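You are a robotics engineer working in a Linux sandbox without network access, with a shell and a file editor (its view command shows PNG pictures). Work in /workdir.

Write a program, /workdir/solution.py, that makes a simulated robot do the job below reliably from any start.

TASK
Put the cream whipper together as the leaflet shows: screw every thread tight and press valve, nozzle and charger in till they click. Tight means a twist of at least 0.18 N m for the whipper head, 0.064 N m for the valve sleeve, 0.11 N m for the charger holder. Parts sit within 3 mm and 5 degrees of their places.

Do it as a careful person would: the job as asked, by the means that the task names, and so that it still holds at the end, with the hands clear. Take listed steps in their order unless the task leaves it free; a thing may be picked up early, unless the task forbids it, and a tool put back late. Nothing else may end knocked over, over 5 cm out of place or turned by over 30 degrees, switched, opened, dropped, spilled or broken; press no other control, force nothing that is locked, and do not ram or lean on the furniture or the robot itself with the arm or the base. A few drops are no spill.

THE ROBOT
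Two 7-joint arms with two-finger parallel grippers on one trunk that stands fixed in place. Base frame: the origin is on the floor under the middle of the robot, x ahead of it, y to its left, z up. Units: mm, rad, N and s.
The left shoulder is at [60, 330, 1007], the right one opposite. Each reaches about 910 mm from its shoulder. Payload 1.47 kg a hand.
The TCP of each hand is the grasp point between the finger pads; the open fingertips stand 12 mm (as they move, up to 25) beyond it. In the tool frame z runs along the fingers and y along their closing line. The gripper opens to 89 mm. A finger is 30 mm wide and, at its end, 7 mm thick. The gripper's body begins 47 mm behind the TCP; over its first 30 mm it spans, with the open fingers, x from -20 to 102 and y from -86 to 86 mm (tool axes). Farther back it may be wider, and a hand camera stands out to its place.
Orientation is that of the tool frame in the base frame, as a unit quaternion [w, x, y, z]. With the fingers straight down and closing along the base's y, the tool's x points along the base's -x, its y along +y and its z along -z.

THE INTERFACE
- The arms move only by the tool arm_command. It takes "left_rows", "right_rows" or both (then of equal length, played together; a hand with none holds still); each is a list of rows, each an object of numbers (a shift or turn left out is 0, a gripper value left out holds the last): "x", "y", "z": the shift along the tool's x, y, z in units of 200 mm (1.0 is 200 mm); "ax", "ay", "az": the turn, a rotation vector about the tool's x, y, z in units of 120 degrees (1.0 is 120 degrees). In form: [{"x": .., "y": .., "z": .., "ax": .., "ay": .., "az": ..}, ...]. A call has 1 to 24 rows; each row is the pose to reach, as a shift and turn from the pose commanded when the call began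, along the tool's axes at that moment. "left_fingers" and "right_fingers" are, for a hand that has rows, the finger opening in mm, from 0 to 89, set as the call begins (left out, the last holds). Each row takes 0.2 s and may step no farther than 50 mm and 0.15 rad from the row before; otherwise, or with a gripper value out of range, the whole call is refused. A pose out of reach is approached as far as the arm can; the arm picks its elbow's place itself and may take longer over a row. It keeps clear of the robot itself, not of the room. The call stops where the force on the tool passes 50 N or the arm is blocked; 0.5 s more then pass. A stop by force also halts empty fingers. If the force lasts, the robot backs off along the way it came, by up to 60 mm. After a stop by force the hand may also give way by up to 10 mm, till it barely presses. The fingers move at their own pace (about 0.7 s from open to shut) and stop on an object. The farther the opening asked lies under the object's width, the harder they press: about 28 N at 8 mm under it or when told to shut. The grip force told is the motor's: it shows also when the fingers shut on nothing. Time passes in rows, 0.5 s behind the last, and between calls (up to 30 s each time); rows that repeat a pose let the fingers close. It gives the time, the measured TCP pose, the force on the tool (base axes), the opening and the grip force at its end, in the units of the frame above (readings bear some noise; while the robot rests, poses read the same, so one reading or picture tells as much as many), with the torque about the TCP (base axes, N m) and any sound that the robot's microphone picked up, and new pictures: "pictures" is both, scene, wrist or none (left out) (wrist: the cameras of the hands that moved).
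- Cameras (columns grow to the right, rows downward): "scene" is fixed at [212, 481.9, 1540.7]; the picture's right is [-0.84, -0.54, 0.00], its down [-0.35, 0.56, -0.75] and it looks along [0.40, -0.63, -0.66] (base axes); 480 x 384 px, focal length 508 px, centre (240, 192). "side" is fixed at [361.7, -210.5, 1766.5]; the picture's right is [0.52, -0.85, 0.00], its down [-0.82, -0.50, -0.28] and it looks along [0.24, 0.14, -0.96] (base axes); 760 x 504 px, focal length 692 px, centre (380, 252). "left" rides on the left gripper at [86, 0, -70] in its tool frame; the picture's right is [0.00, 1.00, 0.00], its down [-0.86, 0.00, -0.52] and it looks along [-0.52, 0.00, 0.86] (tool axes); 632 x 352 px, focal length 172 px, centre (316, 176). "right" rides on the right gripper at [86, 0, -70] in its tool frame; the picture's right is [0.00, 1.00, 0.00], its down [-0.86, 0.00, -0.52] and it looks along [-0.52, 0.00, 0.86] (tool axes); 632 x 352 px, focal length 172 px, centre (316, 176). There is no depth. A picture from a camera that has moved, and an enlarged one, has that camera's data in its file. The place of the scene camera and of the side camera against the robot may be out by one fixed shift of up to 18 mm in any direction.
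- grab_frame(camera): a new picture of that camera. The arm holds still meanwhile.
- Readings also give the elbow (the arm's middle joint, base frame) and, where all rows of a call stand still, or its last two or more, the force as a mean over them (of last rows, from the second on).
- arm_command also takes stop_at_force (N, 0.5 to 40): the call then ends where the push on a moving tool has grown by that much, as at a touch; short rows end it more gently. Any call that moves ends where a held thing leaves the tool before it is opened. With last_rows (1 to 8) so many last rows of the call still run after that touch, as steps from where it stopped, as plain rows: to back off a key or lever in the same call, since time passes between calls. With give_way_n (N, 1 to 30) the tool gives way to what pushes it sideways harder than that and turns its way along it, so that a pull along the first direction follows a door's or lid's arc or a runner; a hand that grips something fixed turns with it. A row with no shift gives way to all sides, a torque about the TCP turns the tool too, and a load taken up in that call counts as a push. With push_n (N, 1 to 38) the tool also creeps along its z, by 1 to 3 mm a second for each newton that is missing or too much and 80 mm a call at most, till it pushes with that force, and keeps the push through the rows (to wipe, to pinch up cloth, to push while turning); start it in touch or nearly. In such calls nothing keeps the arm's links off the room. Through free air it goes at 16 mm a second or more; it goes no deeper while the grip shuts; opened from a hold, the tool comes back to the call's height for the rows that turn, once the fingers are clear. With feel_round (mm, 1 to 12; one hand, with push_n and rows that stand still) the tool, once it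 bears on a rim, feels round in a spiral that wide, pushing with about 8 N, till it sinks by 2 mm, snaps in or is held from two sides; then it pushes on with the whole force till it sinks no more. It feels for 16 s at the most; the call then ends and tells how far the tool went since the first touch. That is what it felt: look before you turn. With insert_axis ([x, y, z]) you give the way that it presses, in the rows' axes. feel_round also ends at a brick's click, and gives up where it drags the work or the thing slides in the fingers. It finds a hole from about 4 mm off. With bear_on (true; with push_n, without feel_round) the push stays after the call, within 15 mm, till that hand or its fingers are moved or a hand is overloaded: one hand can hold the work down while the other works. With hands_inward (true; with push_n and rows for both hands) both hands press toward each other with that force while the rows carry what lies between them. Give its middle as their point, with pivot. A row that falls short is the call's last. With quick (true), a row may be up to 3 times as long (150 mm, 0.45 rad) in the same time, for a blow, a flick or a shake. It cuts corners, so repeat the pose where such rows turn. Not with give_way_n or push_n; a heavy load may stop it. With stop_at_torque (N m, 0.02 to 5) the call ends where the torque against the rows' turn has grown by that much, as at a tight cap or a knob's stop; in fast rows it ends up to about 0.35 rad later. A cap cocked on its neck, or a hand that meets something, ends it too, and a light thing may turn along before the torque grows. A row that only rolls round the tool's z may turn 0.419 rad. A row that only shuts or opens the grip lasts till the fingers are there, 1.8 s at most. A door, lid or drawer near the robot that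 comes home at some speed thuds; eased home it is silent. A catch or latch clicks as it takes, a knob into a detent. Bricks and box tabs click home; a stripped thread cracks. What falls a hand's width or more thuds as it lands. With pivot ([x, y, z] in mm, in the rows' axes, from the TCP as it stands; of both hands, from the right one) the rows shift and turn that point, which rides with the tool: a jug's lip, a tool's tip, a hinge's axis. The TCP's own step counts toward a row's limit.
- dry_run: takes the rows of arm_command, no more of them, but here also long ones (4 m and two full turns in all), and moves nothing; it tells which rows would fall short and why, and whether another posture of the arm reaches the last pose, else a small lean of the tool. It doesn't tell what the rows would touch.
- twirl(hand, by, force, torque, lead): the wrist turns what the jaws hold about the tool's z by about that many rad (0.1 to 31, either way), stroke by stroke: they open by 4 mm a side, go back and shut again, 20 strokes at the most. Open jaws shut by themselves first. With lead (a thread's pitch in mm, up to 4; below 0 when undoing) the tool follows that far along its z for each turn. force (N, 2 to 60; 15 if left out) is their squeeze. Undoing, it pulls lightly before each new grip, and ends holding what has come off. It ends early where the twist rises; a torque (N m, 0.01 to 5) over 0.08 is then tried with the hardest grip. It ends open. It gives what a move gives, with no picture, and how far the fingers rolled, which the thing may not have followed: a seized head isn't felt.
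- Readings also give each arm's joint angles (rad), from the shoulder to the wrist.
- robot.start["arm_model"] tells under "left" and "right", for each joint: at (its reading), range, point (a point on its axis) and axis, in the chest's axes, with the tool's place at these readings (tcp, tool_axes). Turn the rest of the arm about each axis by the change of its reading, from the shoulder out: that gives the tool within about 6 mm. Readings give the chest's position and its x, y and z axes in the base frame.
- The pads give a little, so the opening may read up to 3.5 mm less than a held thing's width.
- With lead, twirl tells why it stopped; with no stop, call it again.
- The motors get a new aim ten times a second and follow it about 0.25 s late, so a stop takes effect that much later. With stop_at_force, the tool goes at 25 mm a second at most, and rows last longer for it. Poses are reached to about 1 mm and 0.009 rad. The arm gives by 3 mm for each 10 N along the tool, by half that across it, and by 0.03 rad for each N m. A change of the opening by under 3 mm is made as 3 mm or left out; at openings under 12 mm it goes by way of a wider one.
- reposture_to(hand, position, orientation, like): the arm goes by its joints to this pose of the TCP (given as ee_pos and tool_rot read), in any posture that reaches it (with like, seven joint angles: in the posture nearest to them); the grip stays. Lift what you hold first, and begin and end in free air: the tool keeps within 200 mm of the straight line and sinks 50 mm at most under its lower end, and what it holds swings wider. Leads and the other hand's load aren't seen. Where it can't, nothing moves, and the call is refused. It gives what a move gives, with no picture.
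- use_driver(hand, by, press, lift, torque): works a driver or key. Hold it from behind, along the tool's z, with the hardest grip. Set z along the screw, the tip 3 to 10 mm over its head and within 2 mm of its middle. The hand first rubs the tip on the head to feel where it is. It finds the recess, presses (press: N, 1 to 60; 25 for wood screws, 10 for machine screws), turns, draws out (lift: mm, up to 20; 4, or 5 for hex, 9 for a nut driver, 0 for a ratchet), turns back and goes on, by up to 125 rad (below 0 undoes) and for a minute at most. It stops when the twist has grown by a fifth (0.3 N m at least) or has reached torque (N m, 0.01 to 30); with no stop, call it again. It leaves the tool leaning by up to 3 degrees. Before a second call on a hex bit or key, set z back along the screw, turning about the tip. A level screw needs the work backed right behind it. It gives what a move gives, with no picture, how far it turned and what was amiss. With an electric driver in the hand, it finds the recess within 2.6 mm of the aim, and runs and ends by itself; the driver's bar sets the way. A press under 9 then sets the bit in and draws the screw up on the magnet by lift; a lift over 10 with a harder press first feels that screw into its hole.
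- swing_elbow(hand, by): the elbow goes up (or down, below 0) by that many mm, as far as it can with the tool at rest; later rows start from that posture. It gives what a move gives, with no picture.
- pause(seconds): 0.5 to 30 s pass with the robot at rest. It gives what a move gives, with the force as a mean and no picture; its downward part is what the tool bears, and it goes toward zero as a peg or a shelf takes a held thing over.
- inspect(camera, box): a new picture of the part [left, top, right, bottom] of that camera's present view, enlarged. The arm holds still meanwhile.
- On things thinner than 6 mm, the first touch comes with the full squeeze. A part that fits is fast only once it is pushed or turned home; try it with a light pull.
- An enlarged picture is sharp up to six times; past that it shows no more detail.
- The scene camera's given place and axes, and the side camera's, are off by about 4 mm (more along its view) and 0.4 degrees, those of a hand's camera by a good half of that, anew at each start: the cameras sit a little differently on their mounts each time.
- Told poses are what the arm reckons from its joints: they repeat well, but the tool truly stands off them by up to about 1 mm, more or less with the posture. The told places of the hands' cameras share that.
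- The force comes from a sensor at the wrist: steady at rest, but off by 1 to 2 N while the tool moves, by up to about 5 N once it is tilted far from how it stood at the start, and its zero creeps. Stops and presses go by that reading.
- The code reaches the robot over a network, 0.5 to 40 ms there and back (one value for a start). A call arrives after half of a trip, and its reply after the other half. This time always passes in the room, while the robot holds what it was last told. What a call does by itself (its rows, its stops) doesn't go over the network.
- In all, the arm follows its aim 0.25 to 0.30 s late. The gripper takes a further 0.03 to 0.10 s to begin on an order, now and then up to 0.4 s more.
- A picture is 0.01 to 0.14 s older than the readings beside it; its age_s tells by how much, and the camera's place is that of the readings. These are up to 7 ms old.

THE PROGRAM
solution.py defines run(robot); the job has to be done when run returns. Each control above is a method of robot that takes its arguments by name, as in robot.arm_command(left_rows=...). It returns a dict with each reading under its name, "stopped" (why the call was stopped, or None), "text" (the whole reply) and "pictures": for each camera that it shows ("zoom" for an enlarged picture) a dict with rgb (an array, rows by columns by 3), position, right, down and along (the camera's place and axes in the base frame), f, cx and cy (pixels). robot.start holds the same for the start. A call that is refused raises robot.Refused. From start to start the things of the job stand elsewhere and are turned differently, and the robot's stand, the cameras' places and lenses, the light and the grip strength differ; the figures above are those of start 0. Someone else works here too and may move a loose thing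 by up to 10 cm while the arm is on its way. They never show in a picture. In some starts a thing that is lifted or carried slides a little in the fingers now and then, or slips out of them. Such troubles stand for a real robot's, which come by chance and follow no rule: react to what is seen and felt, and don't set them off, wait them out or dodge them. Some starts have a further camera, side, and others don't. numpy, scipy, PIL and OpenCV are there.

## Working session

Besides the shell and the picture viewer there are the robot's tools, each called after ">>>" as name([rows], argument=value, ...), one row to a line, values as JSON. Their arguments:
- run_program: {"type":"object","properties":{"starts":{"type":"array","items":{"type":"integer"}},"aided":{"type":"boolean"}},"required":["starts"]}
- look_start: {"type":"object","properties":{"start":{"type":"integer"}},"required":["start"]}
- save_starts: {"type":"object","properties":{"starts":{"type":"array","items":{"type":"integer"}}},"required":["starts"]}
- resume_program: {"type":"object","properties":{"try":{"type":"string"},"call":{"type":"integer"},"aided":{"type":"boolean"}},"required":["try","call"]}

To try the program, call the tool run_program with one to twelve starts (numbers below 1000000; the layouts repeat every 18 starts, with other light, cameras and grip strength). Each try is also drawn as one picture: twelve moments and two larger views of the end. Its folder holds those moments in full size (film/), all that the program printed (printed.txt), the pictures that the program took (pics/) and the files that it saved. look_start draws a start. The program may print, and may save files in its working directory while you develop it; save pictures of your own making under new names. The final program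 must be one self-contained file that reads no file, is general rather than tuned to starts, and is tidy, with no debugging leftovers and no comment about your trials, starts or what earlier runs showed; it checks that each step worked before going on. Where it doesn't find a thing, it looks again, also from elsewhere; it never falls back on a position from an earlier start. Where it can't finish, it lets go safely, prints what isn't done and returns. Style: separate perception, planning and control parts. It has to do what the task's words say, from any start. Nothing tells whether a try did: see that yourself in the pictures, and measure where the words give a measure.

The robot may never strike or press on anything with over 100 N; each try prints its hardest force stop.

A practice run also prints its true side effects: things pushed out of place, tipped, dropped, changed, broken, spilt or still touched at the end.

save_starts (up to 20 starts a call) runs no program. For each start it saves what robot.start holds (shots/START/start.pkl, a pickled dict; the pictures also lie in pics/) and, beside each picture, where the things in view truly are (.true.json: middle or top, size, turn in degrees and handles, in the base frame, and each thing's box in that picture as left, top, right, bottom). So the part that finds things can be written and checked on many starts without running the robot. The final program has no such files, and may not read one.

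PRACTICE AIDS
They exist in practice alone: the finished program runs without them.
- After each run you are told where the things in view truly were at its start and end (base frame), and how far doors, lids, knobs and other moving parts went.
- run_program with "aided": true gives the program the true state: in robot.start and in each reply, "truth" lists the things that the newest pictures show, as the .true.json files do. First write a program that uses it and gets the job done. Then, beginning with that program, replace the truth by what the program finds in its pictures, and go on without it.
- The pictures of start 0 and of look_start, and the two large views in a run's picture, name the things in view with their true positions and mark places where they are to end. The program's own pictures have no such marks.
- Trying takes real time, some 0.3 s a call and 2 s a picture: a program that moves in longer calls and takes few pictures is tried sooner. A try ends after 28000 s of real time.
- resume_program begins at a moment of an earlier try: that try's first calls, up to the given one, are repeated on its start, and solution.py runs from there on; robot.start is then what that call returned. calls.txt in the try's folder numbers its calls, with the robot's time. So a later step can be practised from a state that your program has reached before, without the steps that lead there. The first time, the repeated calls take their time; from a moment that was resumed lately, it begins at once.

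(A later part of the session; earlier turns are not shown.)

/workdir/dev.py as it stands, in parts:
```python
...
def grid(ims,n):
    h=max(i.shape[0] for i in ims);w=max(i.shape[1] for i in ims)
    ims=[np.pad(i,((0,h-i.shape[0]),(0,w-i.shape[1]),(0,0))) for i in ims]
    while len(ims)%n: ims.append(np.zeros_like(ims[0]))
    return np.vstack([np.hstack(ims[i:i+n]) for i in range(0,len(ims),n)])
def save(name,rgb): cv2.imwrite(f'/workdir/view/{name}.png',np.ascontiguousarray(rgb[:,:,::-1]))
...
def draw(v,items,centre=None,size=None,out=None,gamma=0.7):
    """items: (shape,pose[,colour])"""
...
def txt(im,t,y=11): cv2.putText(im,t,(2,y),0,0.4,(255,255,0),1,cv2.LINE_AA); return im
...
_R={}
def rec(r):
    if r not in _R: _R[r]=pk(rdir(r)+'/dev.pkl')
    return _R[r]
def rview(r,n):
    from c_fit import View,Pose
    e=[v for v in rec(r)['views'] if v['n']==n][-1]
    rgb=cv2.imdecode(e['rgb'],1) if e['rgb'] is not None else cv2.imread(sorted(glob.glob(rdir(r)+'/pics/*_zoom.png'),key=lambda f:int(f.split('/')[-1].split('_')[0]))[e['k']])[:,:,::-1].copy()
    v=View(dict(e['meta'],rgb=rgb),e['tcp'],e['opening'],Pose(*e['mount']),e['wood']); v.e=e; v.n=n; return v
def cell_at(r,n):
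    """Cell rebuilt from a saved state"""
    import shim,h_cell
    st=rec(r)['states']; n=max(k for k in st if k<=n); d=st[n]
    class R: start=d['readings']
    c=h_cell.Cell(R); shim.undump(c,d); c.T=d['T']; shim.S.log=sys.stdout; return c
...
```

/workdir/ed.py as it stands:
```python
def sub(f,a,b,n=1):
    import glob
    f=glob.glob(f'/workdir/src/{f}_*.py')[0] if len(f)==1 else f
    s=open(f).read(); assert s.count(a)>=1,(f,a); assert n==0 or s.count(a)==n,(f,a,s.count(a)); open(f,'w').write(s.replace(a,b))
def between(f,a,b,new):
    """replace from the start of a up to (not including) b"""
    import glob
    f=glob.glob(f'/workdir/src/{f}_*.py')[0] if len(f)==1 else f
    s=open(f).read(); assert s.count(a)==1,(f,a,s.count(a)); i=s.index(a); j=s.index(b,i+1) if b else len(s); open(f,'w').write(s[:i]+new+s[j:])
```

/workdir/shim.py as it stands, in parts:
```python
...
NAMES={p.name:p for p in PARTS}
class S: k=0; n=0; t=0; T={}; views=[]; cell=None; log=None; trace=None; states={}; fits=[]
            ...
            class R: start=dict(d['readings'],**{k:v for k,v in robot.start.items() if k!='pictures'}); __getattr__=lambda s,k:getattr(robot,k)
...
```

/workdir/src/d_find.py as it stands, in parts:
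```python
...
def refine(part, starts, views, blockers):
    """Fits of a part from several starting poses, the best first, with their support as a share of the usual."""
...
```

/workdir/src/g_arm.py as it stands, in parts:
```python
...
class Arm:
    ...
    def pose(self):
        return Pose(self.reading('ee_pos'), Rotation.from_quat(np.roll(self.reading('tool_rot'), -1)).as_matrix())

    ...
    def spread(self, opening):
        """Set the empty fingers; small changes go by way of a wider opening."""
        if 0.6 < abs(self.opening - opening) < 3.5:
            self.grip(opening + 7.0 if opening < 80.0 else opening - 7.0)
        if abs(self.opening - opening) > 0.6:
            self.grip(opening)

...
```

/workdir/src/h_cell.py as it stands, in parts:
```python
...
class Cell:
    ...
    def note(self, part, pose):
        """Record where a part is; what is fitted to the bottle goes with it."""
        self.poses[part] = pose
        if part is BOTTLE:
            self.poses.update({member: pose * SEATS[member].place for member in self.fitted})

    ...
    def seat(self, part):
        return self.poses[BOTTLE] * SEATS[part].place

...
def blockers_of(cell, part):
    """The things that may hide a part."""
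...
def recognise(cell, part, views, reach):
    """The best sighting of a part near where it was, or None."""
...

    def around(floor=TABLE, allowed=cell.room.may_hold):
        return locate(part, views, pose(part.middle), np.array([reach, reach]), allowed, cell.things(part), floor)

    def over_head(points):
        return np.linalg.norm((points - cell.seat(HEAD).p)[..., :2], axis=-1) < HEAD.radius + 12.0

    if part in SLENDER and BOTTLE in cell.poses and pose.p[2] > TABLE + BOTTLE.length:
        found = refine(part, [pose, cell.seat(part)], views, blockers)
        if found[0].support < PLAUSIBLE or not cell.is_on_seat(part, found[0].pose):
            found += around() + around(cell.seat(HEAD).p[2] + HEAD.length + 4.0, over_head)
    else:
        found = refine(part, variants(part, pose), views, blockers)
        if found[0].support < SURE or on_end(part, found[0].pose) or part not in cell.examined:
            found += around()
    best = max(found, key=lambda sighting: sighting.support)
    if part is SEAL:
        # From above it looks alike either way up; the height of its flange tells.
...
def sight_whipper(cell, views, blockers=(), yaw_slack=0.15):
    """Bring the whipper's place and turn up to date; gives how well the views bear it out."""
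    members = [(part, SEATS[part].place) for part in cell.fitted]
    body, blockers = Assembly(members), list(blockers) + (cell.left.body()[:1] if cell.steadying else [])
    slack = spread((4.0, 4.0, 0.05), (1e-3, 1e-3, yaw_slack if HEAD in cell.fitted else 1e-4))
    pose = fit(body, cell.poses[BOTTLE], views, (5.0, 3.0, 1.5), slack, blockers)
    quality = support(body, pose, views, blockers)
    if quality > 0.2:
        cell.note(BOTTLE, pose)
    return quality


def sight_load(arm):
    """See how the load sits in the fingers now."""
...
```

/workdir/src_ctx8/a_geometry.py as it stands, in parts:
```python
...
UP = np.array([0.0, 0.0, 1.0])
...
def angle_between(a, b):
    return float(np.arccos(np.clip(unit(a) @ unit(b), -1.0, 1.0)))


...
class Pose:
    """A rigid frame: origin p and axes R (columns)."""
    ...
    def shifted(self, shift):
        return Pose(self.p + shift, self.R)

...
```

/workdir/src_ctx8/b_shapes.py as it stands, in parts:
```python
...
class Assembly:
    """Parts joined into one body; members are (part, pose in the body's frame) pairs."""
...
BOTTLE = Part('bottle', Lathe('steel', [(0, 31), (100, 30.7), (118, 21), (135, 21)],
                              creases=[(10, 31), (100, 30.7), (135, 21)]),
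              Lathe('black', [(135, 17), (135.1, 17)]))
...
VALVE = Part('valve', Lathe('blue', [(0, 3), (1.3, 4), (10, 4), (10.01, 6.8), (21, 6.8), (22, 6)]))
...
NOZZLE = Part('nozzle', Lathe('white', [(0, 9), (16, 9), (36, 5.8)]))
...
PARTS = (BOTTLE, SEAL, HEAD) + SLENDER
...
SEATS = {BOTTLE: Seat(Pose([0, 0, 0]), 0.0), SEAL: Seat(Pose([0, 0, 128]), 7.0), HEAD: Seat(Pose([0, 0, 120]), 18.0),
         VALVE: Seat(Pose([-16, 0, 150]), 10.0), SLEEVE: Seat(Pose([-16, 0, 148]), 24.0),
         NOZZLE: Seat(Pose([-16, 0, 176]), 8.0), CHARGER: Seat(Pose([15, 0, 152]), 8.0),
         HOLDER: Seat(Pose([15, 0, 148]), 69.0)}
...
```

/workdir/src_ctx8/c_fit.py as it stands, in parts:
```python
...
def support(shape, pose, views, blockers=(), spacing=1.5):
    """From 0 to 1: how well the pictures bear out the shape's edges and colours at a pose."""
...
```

```bash
cd /workdir && sed -n 50,66p dev.py; cat src/c_fit.py; grep -n "NOZZLE\s*=" -A4 src/b_shapes.py
```

```text
    X=np.stack(np.broadcast_arrays(xs[:,None],ys[None],z),-1)
    return cv2.remap(v.rgb,v.project(X).astype(np.float32),None,cv2.INTER_LINEAR)
import sys; sys.path.insert(0,'/workdir/src'); np.set_printoptions(precision=2,suppress=True)

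def draw(v,items,centre=None,size=None,out=None,gamma=0.7):
    """items: (shape,pose[,colour])"""
    from c_fit import visible
    k=1 if size is None else out/size
    im=(255*(v.rgb/255.)**gamma).astype(np.uint8); o=np.zeros(2)
    if centre is not None:
        u=v.project(np.asarray(centre,float)); o=u-size/2
        im=cv2.warpAffine(im,np.array([[k,0,-o[0]*k],[0,k,-o[1]*k]]),(out,out),flags=cv2.INTER_CUBIC)
    im=np.ascontiguousarray(im)
    for it in items:
        ol=it[0] if len(it)==1 else visible(it[0].outline(it[1],v.camera.p,2.0),v)
        for u in (v.project(ol.points)-o)*k: cv2.circle(im,(int(round(u[0]*4)),int(round(u[1]*4))),3,it[2] if len(it)>2 else (0,255,0),-1,cv2.LINE_AA,2)
    return im
from b_shapes import *
# ---8<---
# ============================================================================ perception: pictures and model fitting

CAMERA_MOUNT = Pose([85.5, 0.0, -69.45], rot_y(-np.radians(31.12)) @ rot_z(np.pi / 2))
FRAME_SIZE = np.array([632.0, 352.0])
FOCAL_LENGTH = 172.0
TABLE = 780.0


def finger_tip(opening):
    """How far the fingertips stand beyond the TCP; their links swing them forward as they shut."""
    return 25.0 - 52.3 + np.sqrt(52.3 ** 2 - (opening / 2 - 10.0) ** 2)


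def ramp(value, low, high):
    return np.clip((value - low) / (high - low), 0.0, 1.0)


def sample(image, pixels):
    grid = np.asarray(pixels, np.float32).reshape(len(pixels), -1, 2)
    values = cv2.remap(image, grid, None, cv2.INTER_LINEAR, borderMode=cv2.BORDER_REPLICATE)
    return values.reshape(np.shape(pixels)[:-1] + image.shape[2:])


def tones(rgb):
    """Log red/green, log green/blue and log brightness: shadows change only the last."""
    log = np.log(cv2.GaussianBlur(rgb.astype(np.float32), (0, 0), 0.9) + 6.0)
    return np.stack([log[..., 0] - log[..., 1], log[..., 1] - log[..., 2], log.mean(axis=-1)], -1)


def likeness(tone):
    """How well tones, taken against the table's wood, match each of COLOURS (last axis)."""
    warm, yellow, bright = np.moveaxis(tone, -1, 0)
    red, blue = ramp(warm, 0.2, 0.6), ramp(-warm - yellow, 0.75, 1.25)
    gold = ramp(yellow, 0.07, 0.3) * (1 - red)
    grey = ramp(-warm - yellow, 0.12, 0.42) * (1 - blue)
    wood = (1 - red) * (1 - blue) * (1 - gold) * (1 - grey)
    return np.stack([red, blue, gold, grey * ramp(-bright, -0.1, 0.5), grey * ramp(bright, -0.3, 0.3),
                     grey * ramp(bright, -1.0, -0.5), wood], -1)


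class View:
    """A picture from a hand camera, with the tool's pose and the opening at that moment."""

    def __init__(self, picture, tcp, opening, mount, wood):
        axes = np.stack([picture[key] for key in ('right', 'down', 'along')], 1)
        self.tool = Pose(tcp, Rotation.from_matrix(axes).as_matrix() @ CAMERA_MOUNT.R.T)
        self.opening = opening
        self.camera = self.tool * mount
        self.f = float(picture['f'])
        self.centre = np.array([picture['cx'], picture['cy']], float) - 0.5
        self.rgb = np.asarray(picture['rgb'])
        self.tone = tones(self.rgb)
        self.wood = self._table_tone() if wood is None else wood
        self.tone[..., :2] -= self.wood
        self.tone[..., 2] -= self._lighting()

    def _table_tone(self):
        ahead = level_grid((620.0, -80.0), (80.0, 240.0), 4.0, TABLE)
        return np.median(sample(self.tone, self.project(ahead))[..., :2], axis=(0, 1))

    def _lighting(self):
        """The brightness that wood has around each pixel."""
        small = self.tone[::8, ::8]
        weight = (np.hypot(small[..., 0], small[..., 1]) < 0.13).astype(np.float32)
        usual = np.median(small[..., 2][weight > 0]) if weight.mean() > 0.05 else np.median(small[..., 2])
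        total, share = (cv2.GaussianBlur(image, (0, 0), 9) for image in (weight * small[..., 2], weight))
        return cv2.resize((total + 0.03 * usual) / (share + 0.03), self.tone.shape[1::-1])

    def project(self, points):
        q = self.camera.local(points)
        return self.centre + self.f * q[..., :2] / np.maximum(q[..., 2:], 1.0)

    def tone_at(self, points):
        return sample(self.tone, self.project(points))

    def sees(self, points):
        """Which points lie in the picture and not behind the camera's own gripper."""
        pixels, size = self.project(points), np.array(self.tone.shape[1::-1])
        seen = np.all((pixels > 3) & (pixels < size - 4), axis=-1)
        eye, half, tip = self.tool.local(self.camera.p), self.opening / 2, finger_tip(self.opening)
        sight = self.tool.local(points) - eye
        boxes = [((-15, half + 0.5, tip - 42), (15, half + 7, tip + 0.5)),
                 ((-9, half + 1, tip - 45), (9, half + 13, tip - 8)),
                 ((-17, half - 4, tip - 80), (17, half + 45, tip - 39)), ((-40, -1, -160), (22, 56, -45))]
        for corner, opposite in boxes:
            for side in ([1, 1, 1], [1, -1, 1]):
                a, b = ((np.multiply(end, side) - eye) / (sight + 1e-9) for end in (corner, opposite))
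                enter, leave = np.minimum(a, b).max(axis=-1), np.maximum(a, b).min(axis=-1)
                seen &= (enter >= leave) | (enter <= 0) | (enter >= 1)
        return seen


def level_grid(centre, half_size, spacing, height):
    """Points of a level rectangle; rows run along x, columns along y."""
    xs, ys = (c + np.arange(-half, half + 1e-6, spacing) for c, half in zip(centre, half_size))
    return np.stack(np.broadcast_arrays(xs[:, None], ys[None], height), -1)


def stitch(whole, tiles):
    """Join enlarged tiles into one picture, evening out their exposures against the whole frame."""
    corners = np.array([[-tile['cx'], -tile['cy']] for tile in tiles])
    origin = corners.min(0)
    height, width = tiles[0]['rgb'].shape[:2]
    places = np.round(corners - origin).astype(int)
    rgb = np.zeros((places[:, 1].max() + height, places[:, 0].max() + width, 3), np.float32)
    filled = np.zeros(rgb.shape[:2], bool)
    for tile, (u, v) in zip(tiles, places):
        k = whole['f'] / tile['f']
        left, top = whole['cx'] - k * tile['cx'], whole['cy'] - k * tile['cy']
        same = cv2.getRectSubPix(whole['rgb'], (int(k * width), int(k * height)),
                                 (left + k * width / 2 - 0.5, top + k * height / 2 - 0.5))
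        rgb[v:v + height, u:u + width] = tile['rgb'] * same.mean() / max(tile['rgb'].mean(), 1.0)
        filled[v:v + height, u:u + width] = True
    rgb[~filled] = cv2.dilate(rgb, np.ones((5, 5)))[~filled]
    return dict(tiles[0], rgb=np.clip(rgb, 0, 255).astype(np.uint8), cx=-origin[0], cy=-origin[1])


def visible(outline, view, blockers=()):
    """The piece of an outline that a view shows; blockers are (shape, pose) pairs that may hide it."""
    keep = view.sees(outline.points)
    for shape, pose in blockers:
        keep &= ~shape.hides(pose.local(outline.points), pose.local(view.camera.p))
    return Outline(*(column[keep] for column in outline))


def edge_strengths(view, outline, offsets):
    """For each outline point, how much like its edge the picture looks at each outward offset (mm)."""
    pixel = np.linalg.norm(outline.points - view.camera.p, axis=1)[:, None, None] / view.f
    width = np.maximum(1.7 * pixel, 0.3) * outline.outward[:, None]
    places = outline.points[:, None] + offsets[:, None] * outline.outward[:, None]
    inner, outer = (np.mean([view.tone_at(places + side * width + shift * outline.tangents[:, None])
                             for shift in (-0.7, 0.0, 0.7)], axis=0) for side in (-1, 1))
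    step = np.linalg.norm((inner - outer) / (0.25, 0.3, 0.7), axis=-1)
    own = np.take_along_axis(likeness(inner) - likeness(outer), outline.colour[:, None, None], -1)[..., 0]
    own = np.where(outline.crease[:, None], np.abs(own), own)
    return step * (0.6 + np.clip(own, -0.4, 0.6))


def settle(outlines, views, centre, reach, slack, drift):
    """The small motion (shift, turn about centre) that best lays outlines on the pictures' edges.

    slack holds the motion's expected spread, a 6 x 6 matrix of its columns; drift is the motion made so far.
    """
    offsets = np.linspace(-reach, reach, 41)
    strength = np.vstack([edge_strengths(view, outline, offsets) for view, outline in zip(views, outlines)])
    before, middle, after = strength[:, :-2], strength[:, 1:-1], strength[:, 2:]
    peaks = np.where((middle >= before) & (middle > after), np.tanh(middle / 0.8), 0.0)
    places = offsets[1:-1] + 0.025 * reach * (after - before) / np.maximum(2 * middle - before - after, 1e-6)
    lever = np.vstack([np.c_[o.outward, np.cross(o.points - centre, o.outward)] for o in outlines])
    stiffness, motion, rows = np.linalg.inv(slack @ slack.T), np.zeros(6), np.arange(len(lever))
    for spread in reach * np.array([1.0, 0.7, 0.5, 0.35, 0.25, 0.2]):
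        appeal = peaks / (1 + ((places - (lever @ motion)[:, None]) / spread) ** 2)
        best = appeal.argmax(axis=1)
        weight = appeal[rows, best] ** 2 / (spread + 0.3) ** 2
        motion = np.linalg.solve(lever.T * weight @ lever + stiffness,
                                 lever.T * weight @ places[rows, best] - stiffness @ drift)
    return motion


def spread(shift, tilt, axes=np.eye(3)):
    """Slack for a fit: spreads of shift (mm) and turn (rad) along the given axes."""
    return np.kron(np.eye(2), axes) * np.r_[np.broadcast_to(shift, 3), np.broadcast_to(tilt, 3)]


def fit(shape, pose, views, reaches, slack, blockers=(), spacing=1.5):
    """Refine a pose so that the shape's edges lie on the pictures' edges."""
    drift, middle = np.zeros(6), getattr(shape, 'middle', np.zeros(3))
    for reach in reaches:
        pairs = [(visible(shape.outline(pose, view.camera.p, spacing), view, blockers), view) for view in views]
        pairs = [(outline, view) for outline, view in pairs if len(outline.points) > 3]
        if not pairs:
            break
        motion = settle(*zip(*pairs), pose(middle), reach, slack, drift)
        pose, drift = pose.turned(turn(motion[3:]), pose(middle)).shifted(motion[:3]), drift + motion
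    return pose


def support(shape, pose, views, blockers=(), spacing=1.5):
    """From 0 to 1: how well the pictures bear out the shape's edges and colours at a pose."""
    marks, count = [], 0
    for view in views:
        whole = shape.outline(pose, view.camera.p, spacing)
        outline = visible(whole, view, blockers)
        if len(outline.points) > 3:
            count += len(whole.points)
            edge = np.tanh(edge_strengths(view, outline, np.linspace(-0.6, 0.6, 5)).max(axis=1) / 0.8)
            inner, outer = (likeness(view.tone_at(outline.points + side * outline.outward)) for side in (-2.2, 2.2))
            own = np.where(outline.crease, 1.0, (inner - outer)[np.arange(len(edge)), outline.colour])
            marks.append(np.sqrt(edge) * (0.25 + 0.75 * ramp(own, 0.0, 0.6)) * ramp(edge, 0.05, 0.25))
    marks = np.concatenate(marks) if marks else np.zeros(1)
    return float(marks.sum() / max(len(marks), 0.5 * count, 1.0))
211:NOZZLE = Part('nozzle', Lathe('white', [(0, 9), (16, 9), (36, 5.8)]))
212-CHARGER = Part('charger', Lathe('gold', [(0, 3.6), (0.7, 4.25), (8, 4.25), (8.01, 6), (16, 9), (56, 9),
213-                                         (62, 7), (65, 2.5)]))
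214-HOLDER = Part('holder', Lathe('black', [(0, 13.4), (70, 13.4), (75, 11)], creases=[(0, 10.5), (70, 13.4), (75, 11)]))
215-SLENDER = (VALVE, SLEEVE, NOZZLE, CHARGER, HOLDER)
```

```bash
cd /workdir && python - <<'E'
from dev import *
from h_cell import *
ims=[]
for r,ns in(('052_start68',(515,517)),('052_start68',(710,712)),('052_start72',(553,556)),('052_start72',(358,361))):
    f=[f for f in rec(r)['fits'] if f[2][-1]==ns[-1]][0]; P=Pose(*f[3]); part={p.name:p for p in PARTS}[f[1]]
    for n in f[2]:
        v=rview(r,n); ims.append(txt(draw(v,[(part,P)],P(part.middle),70,330),'%s %d'%(r[-2:],n)))
save('a',grid(ims,4))
E
```

```text
(no output)
```

View /workdir/view/a.png

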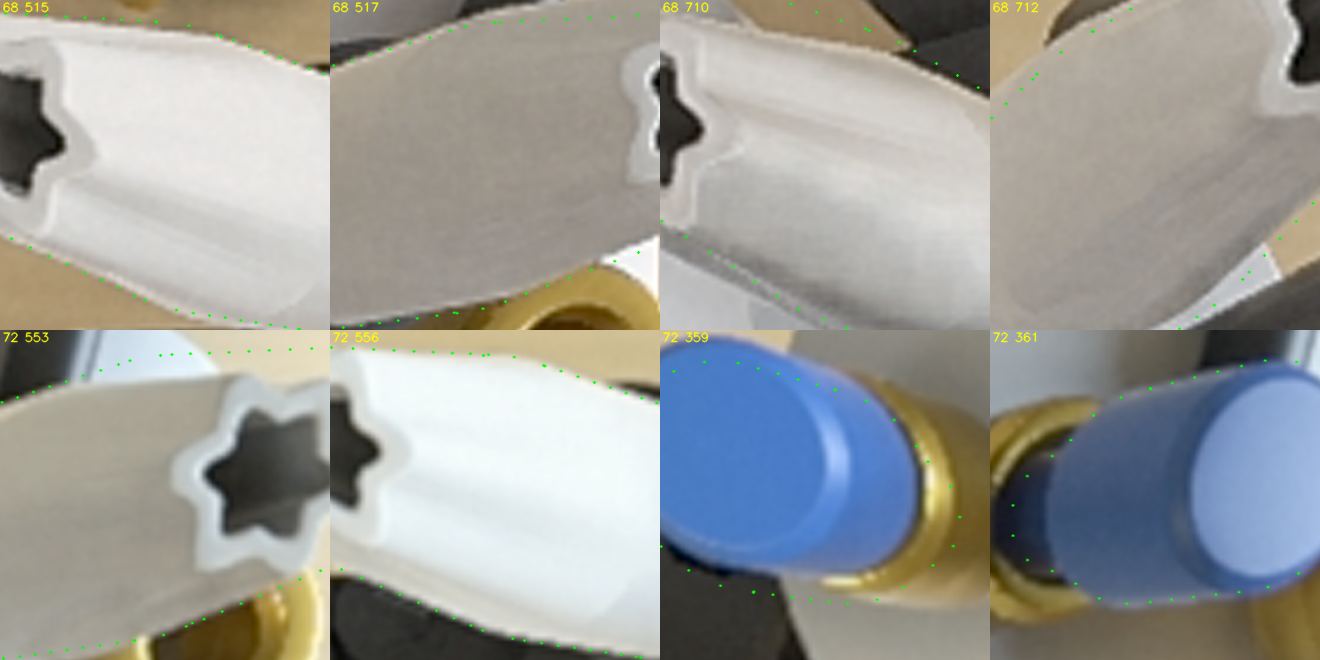

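```bash
cd /workdir && python - <<'E'
from dev import *
from h_cell import *
ims=[]
for r,ns in(('052_start68',(515,517)),('052_start68',(710,712)),('052_start72',(553,556)),('052_start72',(358,361))):
    f=[f for f in rec(r)['fits'] if f[2][-1]==ns[-1]][0]; P=Pose(*f[3]); part={p.name:p for p in PARTS}[f[1]]
    for n in f[2]:
        v=rview(r,n); ims.append(txt(draw(v,[(part,P)],P(part.middle),180,330),'%s %d'%(r[-2:],n)))
save('a',grid(ims,4))
E
sed -n 1,135p src/b_shapes.py
```

```text
from a_geometry import *
# ---8<---
# ============================================================================ shapes

Outline = namedtuple('Outline', 'points tangents outward crease colour')


class Lathe:
    """A body of revolution given by (height, radius) rings; creases are further rings that show."""

    def __init__(self, colour, rings, origin=(0, 0, 0), axis=UP, creases=()):
        self.colour, self.creases = colour, creases
        self.heights, self.radii = np.array(rings, float).T
        self.frame = Pose(origin, align(UP, np.asarray(axis, float)))

    def distance(self, points):
        q = self.frame.local(points)
        radial = np.sqrt(q[..., 0] ** 2 + q[..., 1] ** 2) - np.interp(q[..., 2], self.heights, self.radii)
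        axial = np.maximum(self.heights[0] - q[..., 2], q[..., 2] - self.heights[-1])
        outside = np.sqrt(np.maximum(radial, 0) ** 2 + np.maximum(axial, 0) ** 2)
        return outside + np.minimum(np.maximum(radial, axial), 0)

    def surface(self, spacing):
        heights = np.union1d(self.heights, np.arange(self.heights[0], self.heights[-1], spacing))
        rings = list(zip(heights, np.interp(heights, self.heights, self.radii)))
        rings += [(self.heights[end], radius) for end in (0, -1) for radius in np.arange(0, self.radii[end], spacing)]
        return self.frame(np.vstack([radius * circle(radius, spacing) + height * UP for height, radius in rings]))

    def curves(self, eye, spacing):
        """Rows of point, tangent, outward direction and crease flag for all that may show as an edge."""
        eye, rows = self.frame.local(eye), []
        rings = [(h, r, 0) for h, r in zip(self.heights, self.radii)] + [(h, r, 1) for h, r in self.creases]
        for height, radius, is_crease in rings:
            out = circle(radius, spacing)
            rows.append(np.c_[radius * out + height * UP, np.cross(UP, out), out, np.full(len(out), is_crease)])
        for h0, h1, r0, r1 in zip(self.heights, self.heights[1:], self.radii, self.radii[1:]):
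            cosine = (r0 + (r1 - r0) / (h1 - h0) * (eye[2] - h0)) / max(np.hypot(eye[0], eye[1]), 1e-6)
            if h1 - h0 >= 0.9 * spacing and abs(cosine) < 1:
                for sign in (1, -1):
                    out = heading(azimuth(eye) + sign * np.arccos(cosine))
                    rows.append(segment(r0 * out + h0 * UP, r1 * out + h1 * UP, out, spacing, False))
        rows, R = np.vstack(rows), self.frame.R
        return np.c_[self.frame(rows[:, :3]), rows[:, 3:6] @ R.T, rows[:, 6:9] @ R.T, rows[:, 9]]


class Plate(Lathe):
    """A level plate with round corners: a disc drawn out to all four sides."""

    def __init__(self, colour, rings, stretch):
        super().__init__(colour, rings)
        self.stretch = np.r_[stretch, 0.0]

    def distance(self, points):
        return super().distance(points - np.clip(points, -self.stretch, self.stretch))

    def surface(self, spacing):
        points = super().surface(spacing)
        return points + np.sign(points) * self.stretch

    def curves(self, eye, spacing):
        rows = [super().curves(eye, spacing)]
        rows[0][:, :3] += np.sign(rows[0][:, :3]) * self.stretch
        sides = [heading(quarter * np.pi / 2) for quarter in range(4)]
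        for (height, radius), out in itertools.product(zip(self.heights, self.radii), sides):
            middle, along = out * (self.stretch + radius) + height * UP, np.cross(UP, out) * self.stretch
            rows.append(segment(middle - along, middle + along, out, spacing, False))
        return np.vstack(rows)


class Block:
    """A box along its frame's axes."""

    def __init__(self, colour, corner, opposite):
        self.colour = colour
        self.centre, self.half = np.add(corner, opposite) / 2, np.abs(np.subtract(corner, opposite)) / 2

    def distance(self, points):
        x, y, z = (np.abs(points[..., k] - self.centre[k]) - self.half[k] for k in range(3))
        outside = np.sqrt(np.maximum(x, 0) ** 2 + np.maximum(y, 0) ** 2 + np.maximum(z, 0) ** 2)
        return outside + np.minimum(np.maximum(np.maximum(x, y), z), 0)

    def surface(self, spacing):
        steps = [np.linspace(-1, 1, int(2 * half / spacing) + 2) for half in self.half]
        grid = np.stack(np.meshgrid(*steps), -1).reshape(-1, 3)
        return self.centre + self.half * grid[np.abs(grid).max(axis=1) == 1]

    def curves(self, eye, spacing):
        rows = []
        for axis in range(3):
            for signs in ((1, 1), (1, -1), (-1, 1), (-1, -1)):
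                out, along = np.insert(signs, axis, 0), self.half * np.eye(3)[axis]
                middle = self.centre + self.half * out
                rows.append(segment(middle - along, middle + along, unit(out), spacing, False))
        return np.vstack(rows)


def circle(radius, spacing):
    angle = np.linspace(0, 2 * np.pi, max(8, int(2 * np.pi * radius / spacing)), endpoint=False)
    return np.c_[np.cos(angle), np.sin(angle), 0 * angle]


def segment(start, end, outward, spacing, is_crease):
    count = max(1, int(np.linalg.norm(end - start) / spacing))
    points = start + (np.arange(count)[:, None] + 0.5) / count * (end - start)
    return np.c_[points, np.tile(np.r_[unit(end - start), outward, is_crease], (count, 1))]


def rod(colour, start, end, radius):
    span = np.subtract(end, start)
    return Lathe(colour, [(0, radius), (np.linalg.norm(span), radius)], start, unit(span))


class Shape:
    """A rigid thing made of solids. Distances are negative inside."""

    RAY = np.geomspace(0.4, 120.0, 26)[:, None]

    def __init__(self, name, *solids):
        self.name, self.solids = name, solids
        corners = self.surface(40.0)
        self.hub = (corners.min(axis=0) + corners.max(axis=0)) / 2
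        self.span = np.linalg.norm(corners - self.hub, axis=1).max() + 5.0

    def distance(self, points):
        return functools.reduce(np.minimum, (solid.distance(points) for solid in self.solids))

    def surface(self, spacing):
        return np.vstack([solid.surface(spacing) for solid in self.solids])

    def hides(self, points, eye):
        """Which points have the thing between them and the eye, all in the thing's frame."""
        return self.distance(points[:, None] + self.RAY * unit(eye - points)[:, None]).min(axis=1) < -0.06

    def outline(self, pose, eye, spacing):
        """The edges seen from an eye; their outward directions are square to the line of sight."""
```

View /workdir/view/a.png

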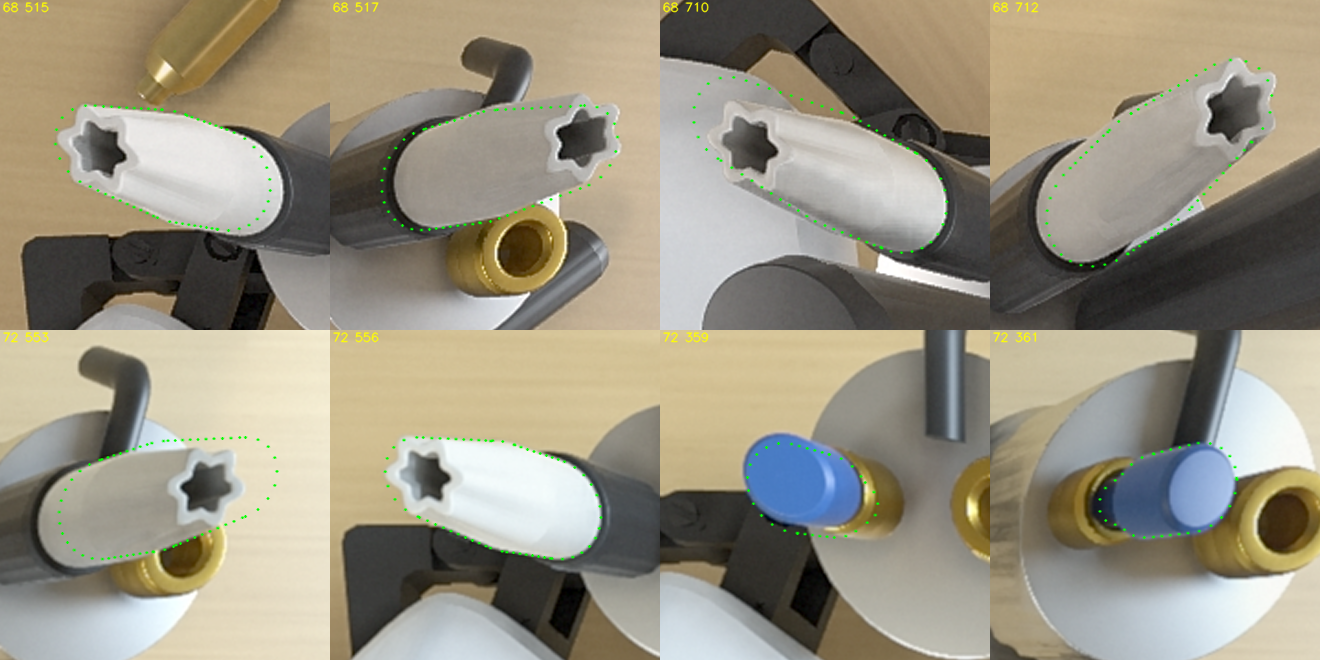

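```bash
cd /workdir && sed -n 135,219p src/b_shapes.py; cat > mt.py <<'E'
"""mounted-part fit eval: python mt.py part variant runs..."""
import sys,glob,dev
from dev import *
from h_cell import *
import shim,h_cell,d_find
part={p.name:p for p in PARTS}[sys.argv[1]]; variants_=sys.argv[2].split(',')
old=part.solids[0].creases
def refine2(part,starts,views,blockers):
    slack=spread(8.0,0.3)
    rough=[fit(part,pose,views,(7.0,4.0),slack,blockers,3.0) for pose in starts]
    fine=[fit(part,pose,views,(4.0,2.0,1.5),slack,blockers) for pose in rough]+[fit(part,starts[-1],views,(2.0,1.5),spread(2.0,0.1),blockers)]
    return sorted([Sighting(p,support(part,p,views,blockers)/USUAL_SUPPORT[part]) for p in fine],key=lambda s:-s.support)
res={v:[] for v in variants_}
for rr in sys.argv[3:]:
  for d in sorted(glob.glob(f'/workdir/runs/{int(rr):03d}_start*')):
    r=d.split('/')[-1]; dev._R.clear(); R=rec(r)
    for f in R['fits']:
        if f[1]!=part.name or not f[3] or f[3][0][2]<900 or len(f[2])<2: continue
        c=cell_at(r,f[2][0]-1); V=[rview(r,n) for n in f[2]]; T=V[-1].e['truth'][part.name]
        if T['centre'][2]<900 or part not in c.poses or not c.steadying: continue
        if part in c.fitted: c.fitted.remove(part)
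        out=[]
        for var in variants_:
            part.solids[0].creases=[(36,3.4)] if 'c' in var and part is NOZZLE else [(22,5.6)] if 'c' in var and part is VALVE else old
            cams=[v.camera for v in V]; bl=blockers_of(c,part)
            if 'v' in var:
                body=Assembly([(p,SEATS[p].place) for p in c.fitted]); b2=[(part,c.poses[part])]+c.left.body()[:1]
                for v in V:
                    q=fit(body,c.poses[BOTTLE],[v],(4.,2.,1.5),spread((3.,3.,0.01),1e-4,v.camera.R),b2)
                    v.camera=v.camera.shifted(c.poses[BOTTLE].p-q.p)
            s=(refine2 if 'k' in var else refine)(part,[c.poses[part],c.seat(part)],V,bl)[0]
            for v,cam in zip(V,cams): v.camera=cam
            e=s.pose(part.middle)-T['centre']; t=np.degrees(angle_between(s.pose.z,UP))
            res[var].append((e[2],t-T['tilt'],s.support,T['tilt'])); out.append('%s z%.1f t%.0f s%.2f'%(var,e[2],t,s.support))
        if any(abs(res[v][-1][0])>2.6 or abs(res[v][-1][1])>3 for v in variants_): print(r[4:],f[2][-1],'T%d'%T['tilt'],' | '.join(out),flush=True)
for v in variants_:
    a=np.array(res[v]); print(v,len(a),'z mean %.2f sd %.2f max %.1f | tilt mean %.2f sd %.2f max %.1f min %.1f| s mean %.2f min %.2f'%(a[:,0].mean(),a[:,0].std(),abs(a[:,0]).max(),a[:,1].mean(),a[:,1].std(),a[:,1].max(),a[:,1].min(),a[:,2].mean(),a[:,2].min()))
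E
python mt.py nozzle 0,k,kc,kcv 52 45 > view/m1.txt 2>&1 & python mt.py valve 0,k,kc,kcv 52 45 44 > view/m2.txt 2>&1; wait; cat view/m1.txt view/m2.txt
```

```text
        """The edges seen from an eye; their outward directions are square to the line of sight."""
        eye, found = pose.local(eye), []
        for solid in self.solids:
            rows = solid.curves(eye, spacing)
            points, crease, sight = rows[:, :3], rows[:, 9] > 0, unit(eye - rows[:, :3])
            grazing = solid.distance(points[:, None] - self.RAY * sight[:, None]).min(axis=1) > -0.06
            normal = unit(np.cross(rows[:, 3:6], sight))
            probe = solid.distance(points + 0.3 * normal) - solid.distance(points - 0.3 * normal)
            side = np.where(crease | (np.abs(probe) < 0.02), np.sum(normal * rows[:, 6:9], axis=1), probe)
            rows[:, 6:9] = normal * np.where(side < 0, -1.0, 1.0)[:, None]
            rows = rows[crease | grazing]
            rows = rows[~self.hides(rows[:, :3], eye)]
            found.append(np.c_[rows, np.full(len(rows), COLOURS.index(solid.colour))])
        rows = np.vstack(found)
        return Outline(pose(rows[:, :3]), rows[:, 3:6] @ pose.R.T, rows[:, 6:9] @ pose.R.T,
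                       rows[:, 9] > 0, rows[:, 10].astype(int))


class Part(Shape):
    """A part of the whipper: on the whipper its z axis points up, and its origin is at its lower end."""

    def __init__(self, name, *solids):
        super().__init__(name, *solids)
        self.colour = solids[0].colour
        self.length, self.radius = float(solids[0].heights[-1]), float(solids[0].radii.max())
        self.middle = 0.5 * self.length * UP
        self.skin = self.surface(3.0)


class Squashed:
    """A soft part, pressed to some width along a direction."""

    def __init__(self, part, direction, width):
        self.part, self.middle = part, part.middle
        self.squash = np.eye(3) - (1.0 - width / (2 * part.radius)) * np.outer(direction, direction)

    def outline(self, pose, eye, spacing):
        outline = self.part.outline(pose, eye, spacing)
        return outline._replace(points=pose.p + (outline.points - pose.p) @ self.squash,
                                tangents=unit(outline.tangents @ self.squash),
                                outward=unit(outline.outward @ np.linalg.inv(self.squash)))


class Assembly:
    """Parts joined into one body; members are (part, pose in the body's frame) pairs."""

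    def __init__(self, members):
        self.members, self.middle = members, members[-1][1].p * UP

    def outline(self, pose, eye, spacing):
        pieces = []
        for part, place in self.members:
            outline = part.outline(pose * place, eye, spacing)
            for other, other_place in self.members:
                if other is not part and len(outline.points):
                    frame = pose * other_place
                    shown = ~other.hides(frame.local(outline.points), frame.local(eye))
                    outline = Outline(*(column[shown] for column in outline))
            pieces.append(outline)
        return Outline(*map(np.concatenate, zip(*pieces)))


COLOURS = ('red', 'blue', 'gold', 'black', 'white', 'steel', 'wood')
VALVE_BOSS = np.array([-16.0, 0.0, 40.0])
CHARGER_BOSS = np.array([15.0, 0.0, 40.0])

BOTTLE = Part('bottle', Lathe('steel', [(0, 31), (100, 30.7), (118, 21), (135, 21)],
                              creases=[(10, 31), (100, 30.7), (135, 21)]),
              Lathe('black', [(135, 17), (135.1, 17)]))
SEAL = Part('seal', Lathe('red', [(0, 16.3), (7, 16.5), (7.01, 21), (10, 21)], creases=[(10, 12.5)]))
HEAD = Part('head', Lathe('steel', [(0, 28), (28, 27.7)], creases=[(0, 22.5), (28, 27.7)]),
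            Lathe('gold', [(-12, 7), (-0.8, 7), (0, 6.3)], VALVE_BOSS),
            Lathe('gold', [(-12, 9), (-0.8, 9), (0, 8.3)], CHARGER_BOSS),
            rod('black', (0, 12, 31), (0, 33, 33), 3.2), rod('black', (0, 35, 30), (0, 45, 10), 3.2))
VALVE = Part('valve', Lathe('blue', [(0, 3), (1.3, 4), (10, 4), (10.01, 6.8), (21, 6.8), (22, 6)]))
SLEEVE = Part('sleeve', Lathe('black', [(0, 11), (25, 11), (28, 10.3), (28.01, 5), (35, 5), (36, 4.2)]))
NOZZLE = Part('nozzle', Lathe('white', [(0, 9), (16, 9), (36, 5.8)]))
CHARGER = Part('charger', Lathe('gold', [(0, 3.6), (0.7, 4.25), (8, 4.25), (8.01, 6), (16, 9), (56, 9),
                                         (62, 7), (65, 2.5)]))
HOLDER = Part('holder', Lathe('black', [(0, 13.4), (70, 13.4), (75, 11)], creases=[(0, 10.5), (70, 13.4), (75, 11)]))
SLENDER = (VALVE, SLEEVE, NOZZLE, CHARGER, HOLDER)
PARTS = (BOTTLE, SEAL, HEAD) + SLENDER

# Where each part ends in the whipper's frame, and how far above that it first meets its mate.
Seat = namedtuple('Seat', 'place entry')
start68 505 T2 0 z-0.5 t6 s0.84 | k z-0.1 t3 s0.90 | kc z0.3 t4 s0.94 | kcv z0.1 t2 s0.98
start68 517 T0 0 z-0.3 t4 s0.86 | k z-0.0 t2 s0.91 | kc z-0.1 t4 s0.92 | kcv z0.1 t0 s0.97
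start68 529 T0 0 z-0.4 t5 s0.85 | k z-1.0 t1 s0.89 | kc z-0.1 t4 s0.92 | kcv z-0.0 t0 s0.97
start68 541 T0 0 z-1.0 t4 s0.80 | k z0.2 t3 s0.89 | kc z0.2 t3 s0.89 | kcv z-0.1 t0 s0.96
start68 699 T0 0 z0.6 t4 s0.62 | k z0.4 t1 s0.64 | kc z0.3 t1 s0.69 | kcv z-0.2 t0 s0.72
start68 712 T0 0 z0.6 t6 s0.58 | k z-0.2 t1 s0.65 | kc z-0.1 t1 s0.68 | kcv z-0.1 t0 s0.73
start68 725 T3 0 z1.2 t7 s0.78 | k z1.2 t7 s0.78 | kc z1.3 t7 s0.82 | kcv z0.1 t3 s0.88
start72 543 T3 0 z3.8 t5 s0.73 | k z0.9 t2 s0.80 | kc z1.1 t2 s0.84 | kcv z0.9 t3 s0.86
start72 556 T0 0 z4.4 t1 s0.71 | k z1.5 t1 s0.74 | kc z1.4 t1 s0.78 | kcv z0.6 t1 s0.86
start72 566 T0 0 z3.6 t1 s0.75 | k z2.9 t2 s0.76 | kc z0.4 t2 s0.86 | kcv z0.6 t1 s0.89
start72 576 T0 0 z4.2 t1 s0.72 | k z3.1 t2 s0.74 | kc z1.2 t1 s0.81 | kcv z0.4 t0 s0.88
start72 584 T0 0 z3.1 t1 s0.74 | k z1.4 t2 s0.79 | kc z0.5 t1 s0.85 | kcv z0.8 t1 s0.87
start72 592 T0 0 z3.5 t1 s0.72 | k z2.8 t2 s0.73 | kc z0.3 t1 s0.82 | kcv z0.5 t1 s0.88
start72 596 T0 0 z3.5 t1 s0.72 | k z3.0 t1 s0.73 | kc z0.1 t2 s0.82 | kcv z0.4 t1 s0.89
start72 650 T0 0 z3.8 t1 s0.72 | k z3.8 t1 s0.72 | kc z3.4 t0 s0.75 | kcv z0.4 t0 s0.85
start72 660 T0 0 z5.0 t1 s0.75 | k z5.0 t1 s0.75 | kc z4.6 t1 s0.74 | kcv z0.6 t0 s0.89
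start72 669 T0 0 z4.1 t1 s0.76 | k z2.2 t2 s0.77 | kc z-0.1 t2 s0.80 | kcv z0.6 t0 s0.90
start73 471 T0 0 z3.1 t2 s0.88 | k z1.5 t2 s0.96 | kc z0.4 t0 s1.01 | kcv z0.4 t1 s1.00
start75 596 T0 0 z-1.0 t3 s0.58 | k z-0.8 t3 s0.59 | kc z-0.5 t3 s0.67 | kcv z-0.5 t1 s0.73
start79 649 T1 0 z1.4 t2 s0.73 | k z1.1 t2 s0.74 | kc z0.0 t4 s0.88 | kcv z0.3 t1 s0.85
start59 433 T1 0 z5.1 t1 s0.76 | k z5.1 t1 s0.76 | kc z0.9 t1 s0.78 | kcv z1.2 t1 s0.96
start59 443 T0 0 z5.8 t1 s0.78 | k z5.8 t1 s0.78 | kc z2.0 t0 s0.77 | kcv z0.2 t1 s0.96
start59 452 T0 0 z3.9 t1 s0.84 | k z1.5 t2 s0.93 | kc z0.6 t1 s0.96 | kcv z1.2 t0 s0.98
start59 462 T0 0 z4.2 t1 s0.83 | k z2.0 t3 s0.87 | kc z0.3 t1 s0.94 | kcv z1.1 t0 s0.97
start59 472 T0 0 z4.0 t1 s0.84 | k z2.4 t2 s0.86 | kc z0.3 t2 s0.94 | kcv z0.9 t0 s0.97
start59 477 T0 0 z3.6 t1 s0.85 | k z1.4 t2 s0.93 | kc z0.6 t1 s0.95 | kcv z1.0 t0 s0.97
start59 516 T1 0 z5.3 t1 s0.79 | k z1.4 t2 s0.88 | kc z0.8 t1 s0.92 | kcv z1.0 t1 s0.96
start59 527 T0 0 z5.4 t1 s0.79 | k z1.6 t1 s0.80 | kc z2.7 t0 s0.85 | kcv z1.1 t0 s0.96
start59 537 T0 0 z4.2 t0 s0.83 | k z1.1 t1 s0.95 | kc z0.6 t0 s0.97 | kcv z0.7 t1 s0.96
0 63 z mean 1.60 sd 1.91 max 5.8 | tilt mean 1.06 sd 1.45 max 6.1 min -1.0| s mean 0.80 min 0.58
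k 63 z mean 1.05 sd 1.36 max 5.8 | tilt mean 0.80 sd 1.13 max 4.5 min -1.5| s mean 0.83 min 0.58
kc 63 z mean 0.52 sd 0.86 max 4.6 | tilt mean 0.76 sd 1.13 max 4.2 min -0.9| s mean 0.86 min 0.64
kcv 63 z mean 0.40 sd 0.41 max 1.2 | tilt mean 0.26 sd 0.39 max 1.2 min -0.7| s mean 0.89 min 0.64
start68 379 T9 0 z-2.0 t14 s0.82 | k z-5.1 t1 s0.83 | kc z-1.4 t11 s0.87 | kcv z-0.3 t11 s1.00
start68 391 T0 0 z-1.8 t3 s1.05 | k z-1.5 t1 s1.06 | kc z-1.1 t1 s0.97 | kcv z-0.1 t3 s0.99
start72 327 T8 0 z1.5 t3 s1.04 | k z1.5 t3 s1.04 | kc z1.5 t3 s1.01 | kcv z0.8 t5 s1.02
start72 337 T9 0 z-1.4 t2 s1.02 | k z-1.4 t2 s1.02 | kc z-1.1 t6 s0.96 | kcv z0.0 t7 s1.02
start72 345 T9 0 z-0.4 t3 s1.01 | k z-0.4 t3 s1.01 | kc z-0.2 t6 s0.99 | kcv z0.1 t7 s1.01
start72 361 T10 0 z0.0 t3 s0.97 | k z0.0 t3 s0.97 | kc z0.3 t7 s0.94 | kcv z0.4 t8 s1.00
start72 370 T9 0 z-0.6 t4 s1.01 | k z-0.6 t4 s1.01 | kc z-0.4 t6 s0.98 | kcv z0.3 t8 s1.00
start72 375 T10 0 z-0.1 t4 s1.02 | k z-0.1 t4 s1.02 | kc z0.2 t6 s0.98 | kcv z0.3 t8 s1.00
start73 350 T2 0 z1.2 t4 s1.01 | k z1.2 t4 s1.01 | kc z1.1 t6 s0.98 | kcv z0.7 t3 s1.00
start74 343 T1 0 z-0.0 t5 s1.06 | k z-0.0 t5 s1.06 | kc z0.4 t2 s1.03 | kcv z0.3 t1 s1.04
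start76 263 T1 0 z0.2 t5 s1.05 | k z0.2 t5 s1.05 | kc z0.5 t2 s1.00 | kcv z0.4 t0 s1.01
start77 331 T0 0 z-0.2 t3 s1.07 | k z-0.1 t2 s1.07 | kc z0.1 t1 s1.01 | kcv z-0.0 t1 s1.01
start56 496 T2 0 z0.0 t5 s1.07 | k z0.0 t5 s1.07 | kc z0.2 t3 s1.01 | kcv z0.1 t3 s1.00
start59 307 T0 0 z0.5 t1 s1.04 | k z0.5 t1 s1.04 | kc z0.3 t4 s0.99 | kcv z0.1 t1 s1.00
start64 356 T1 0 z-1.0 t7 s1.02 | k z-0.8 t1 s1.04 | kc z-0.7 t1 s0.99 | kcv z-0.4 t2 s0.99
start65 381 T1 0 z-0.0 t4 s1.05 | k z0.1 t2 s1.05 | kc z0.2 t2 s1.01 | kcv z-0.0 t2 s1.01
start44 404 T1 0 z-1.2 t5 s1.07 | k z-1.2 t5 s1.07 | kc z-0.7 t2 s0.98 | kcv z-0.4 t2 s0.98
start47 427 T1 0 z-0.5 t5 s1.05 | k z-0.5 t5 s1.05 | kc z-0.1 t2 s1.03 | kcv z0.0 t2 s1.03
start48 414 T3 0 z0.2 t8 s1.06 | k z0.2 t8 s1.06 | kc z0.5 t5 s1.02 | kcv z0.5 t3 s1.02
start49 380 T0 0 z-1.0 t6 s1.06 | k z-0.9 t3 s1.07 | kc z-0.5 t1 s1.00 | kcv z-0.1 t2 s1.01
start51 349 T0 0 z0.5 t6 s1.03 | k z0.5 t2 s1.07 | kc z0.8 t1 s1.02 | kcv z0.6 t2 s1.02
0 42 z mean -0.30 sd 0.75 max 2.0 | tilt mean 1.12 sd 3.29 max 6.3 min -7.1| s mean 1.04 min 0.82
k 42 z mean -0.33 sd 1.00 max 5.1 | tilt mean 0.09 sd 3.09 max 4.5 min -8.0| s mean 1.04 min 0.83
kc 42 z mean -0.04 sd 0.61 max 1.5 | tilt mean 0.29 sd 1.97 max 4.5 min -4.6| s mean 1.00 min 0.87
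kcv 42 z mean 0.11 sd 0.29 max 0.8 | tilt mean 0.19 sd 1.38 max 2.7 min -3.4| s mean 1.01 min 0.98
```

```bash
cd /workdir && python - <<'E'
from ed import *
sub('b',"(21, 6.8), (22, 6)]))","(21, 6.8), (22, 6)], creases=[(22, 5.6)]))")
sub('b',"[(0, 9), (16, 9), (36, 5.8)]))","[(0, 9), (16, 9), (36, 5.8)], creases=[(36, 3.4)]))")
sub('h','''        found = refine(part, [pose, cell.seat(part)], views, blockers)
''','''        sight_whipper(cell, views, [(part, pose)])
        found = refine(part, [pose, cell.seat(part)], views, blockers)
''')
sub('h','''    """Bring the whipper's place and turn up to date; gives how well the views bear it out."""''','''    """Bring the whipper's place and turn up to date, and make the views agree on it; gives how well they bear it out."""''')
sub('h','''        cell.note(BOTTLE, pose)
    return quality''','''        cell.note(BOTTLE, pose)
        for view in views if len(views) > 1 else ():
            shown = fit(body, pose, [view], (4.0, 2.0, 1.5), spread((3.0, 3.0, 0.01), 1e-4, view.camera.R), blockers)
            view.camera = view.camera.shifted(pose.p - shown.p)
    return quality''')
E
cat > mt.py <<'E'
"""mounted-part fit eval through recognise: python mt.py parts runs..."""
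import sys,glob,dev,io
from dev import *
from h_cell import *
import shim,h_cell
names=sys.argv[1].split(','); res={n:[] for n in names}
for rr in sys.argv[2:]:
  for d in sorted(glob.glob(f'/workdir/runs/{int(rr):03d}_start*')):
    r=d.split('/')[-1]; dev._R.clear(); R=rec(r)
    for f in R['fits']:
        if f[1] not in names or not f[3] or f[3][0][2]<900 or len(f[2])<2: continue
        part=shim.NAMES[f[1]]; c=cell_at(r,f[2][0]-1); shim.S.log=io.StringIO(); V=[rview(r,n) for n in f[2]]; T=V[-1].e['truth'][part.name]
        if T['centre'][2]<900 or part not in c.poses or not c.steadying: continue
        if part in c.fitted: c.fitted.remove(part)
        s=h_cell.recognise(c,part,V,60.)
        if not s: print(r,f[1],f[2],'NONE'); continue
        e=s.pose(part.middle)-T['centre']; t=np.degrees(angle_between(s.pose.z,UP)); res[f[1]].append((e[2],t-T['tilt'],s.support,np.hypot(*e[:2])))
        if abs(e[2])>1.8 or abs(t-T['tilt'])>3: print(r[4:],f[1],f[2][-1],'T%d z%.1f t%.0f s%.2f'%(T['tilt'],e[2],t,s.support),flush=True)
for v in names:
    a=np.array(res[v]); print(v,len(a),'z mean %.2f sd %.2f max %.1f | tilt mean %.2f sd %.2f max %.1f min %.1f| s mean %.2f min %.2f | xy %.1f max %.1f'%(a[:,0].mean(),a[:,0].std(),abs(a[:,0]).max(),a[:,1].mean(),a[:,1].std(),a[:,1].max(),a[:,1].min(),a[:,2].mean(),a[:,2].min(),a[:,3].mean(),a[:,3].max()))
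E
python mt.py nozzle,sleeve 52 45 > view/m1.txt 2>&1 & python mt.py valve,charger,holder 52 45 > view/m2.txt 2>&1; wait; cat view/m1.txt view/m2.txt
```

```text
start74 sleeve 370 T0 z-0.5 t9 s0.83
start74 sleeve 431 T0 z0.3 t3 s0.76
nozzle 63 z mean 0.46 sd 0.42 max 1.3 | tilt mean 0.28 sd 0.39 max 1.2 min -0.7| s mean 0.89 min 0.64 | xy 0.8 max 1.9
sleeve 46 z mean -0.06 sd 0.40 max 0.8 | tilt mean 1.44 sd 1.18 max 8.5 min 0.5| s mean 1.00 min 0.76 | xy 0.9 max 3.3
start68 valve 391 T0 z-0.1 t4 s1.00
start72 valve 327 T8 z0.8 t5 s1.02
start75 charger 495 T2 z-2.2 t4 s0.72
start66 charger 616 T0 z-0.7 t4 s1.05
valve 32 z mean 0.12 sd 0.30 max 0.8 | tilt mean 0.47 sd 1.64 max 3.9 min -3.5| s mean 1.00 min 0.98 | xy 1.0 max 2.3
charger 23 z mean -1.09 sd 0.49 max 2.2 | tilt mean 0.49 sd 1.26 max 4.2 min -2.5| s mean 0.94 min 0.72 | xy 0.9 max 2.4
holder 44 z mean 0.10 sd 0.35 max 0.7 | tilt mean 0.80 sd 0.71 max 2.8 min 0.1| s mean 1.04 min 0.94 | xy 0.9 max 2.3
```

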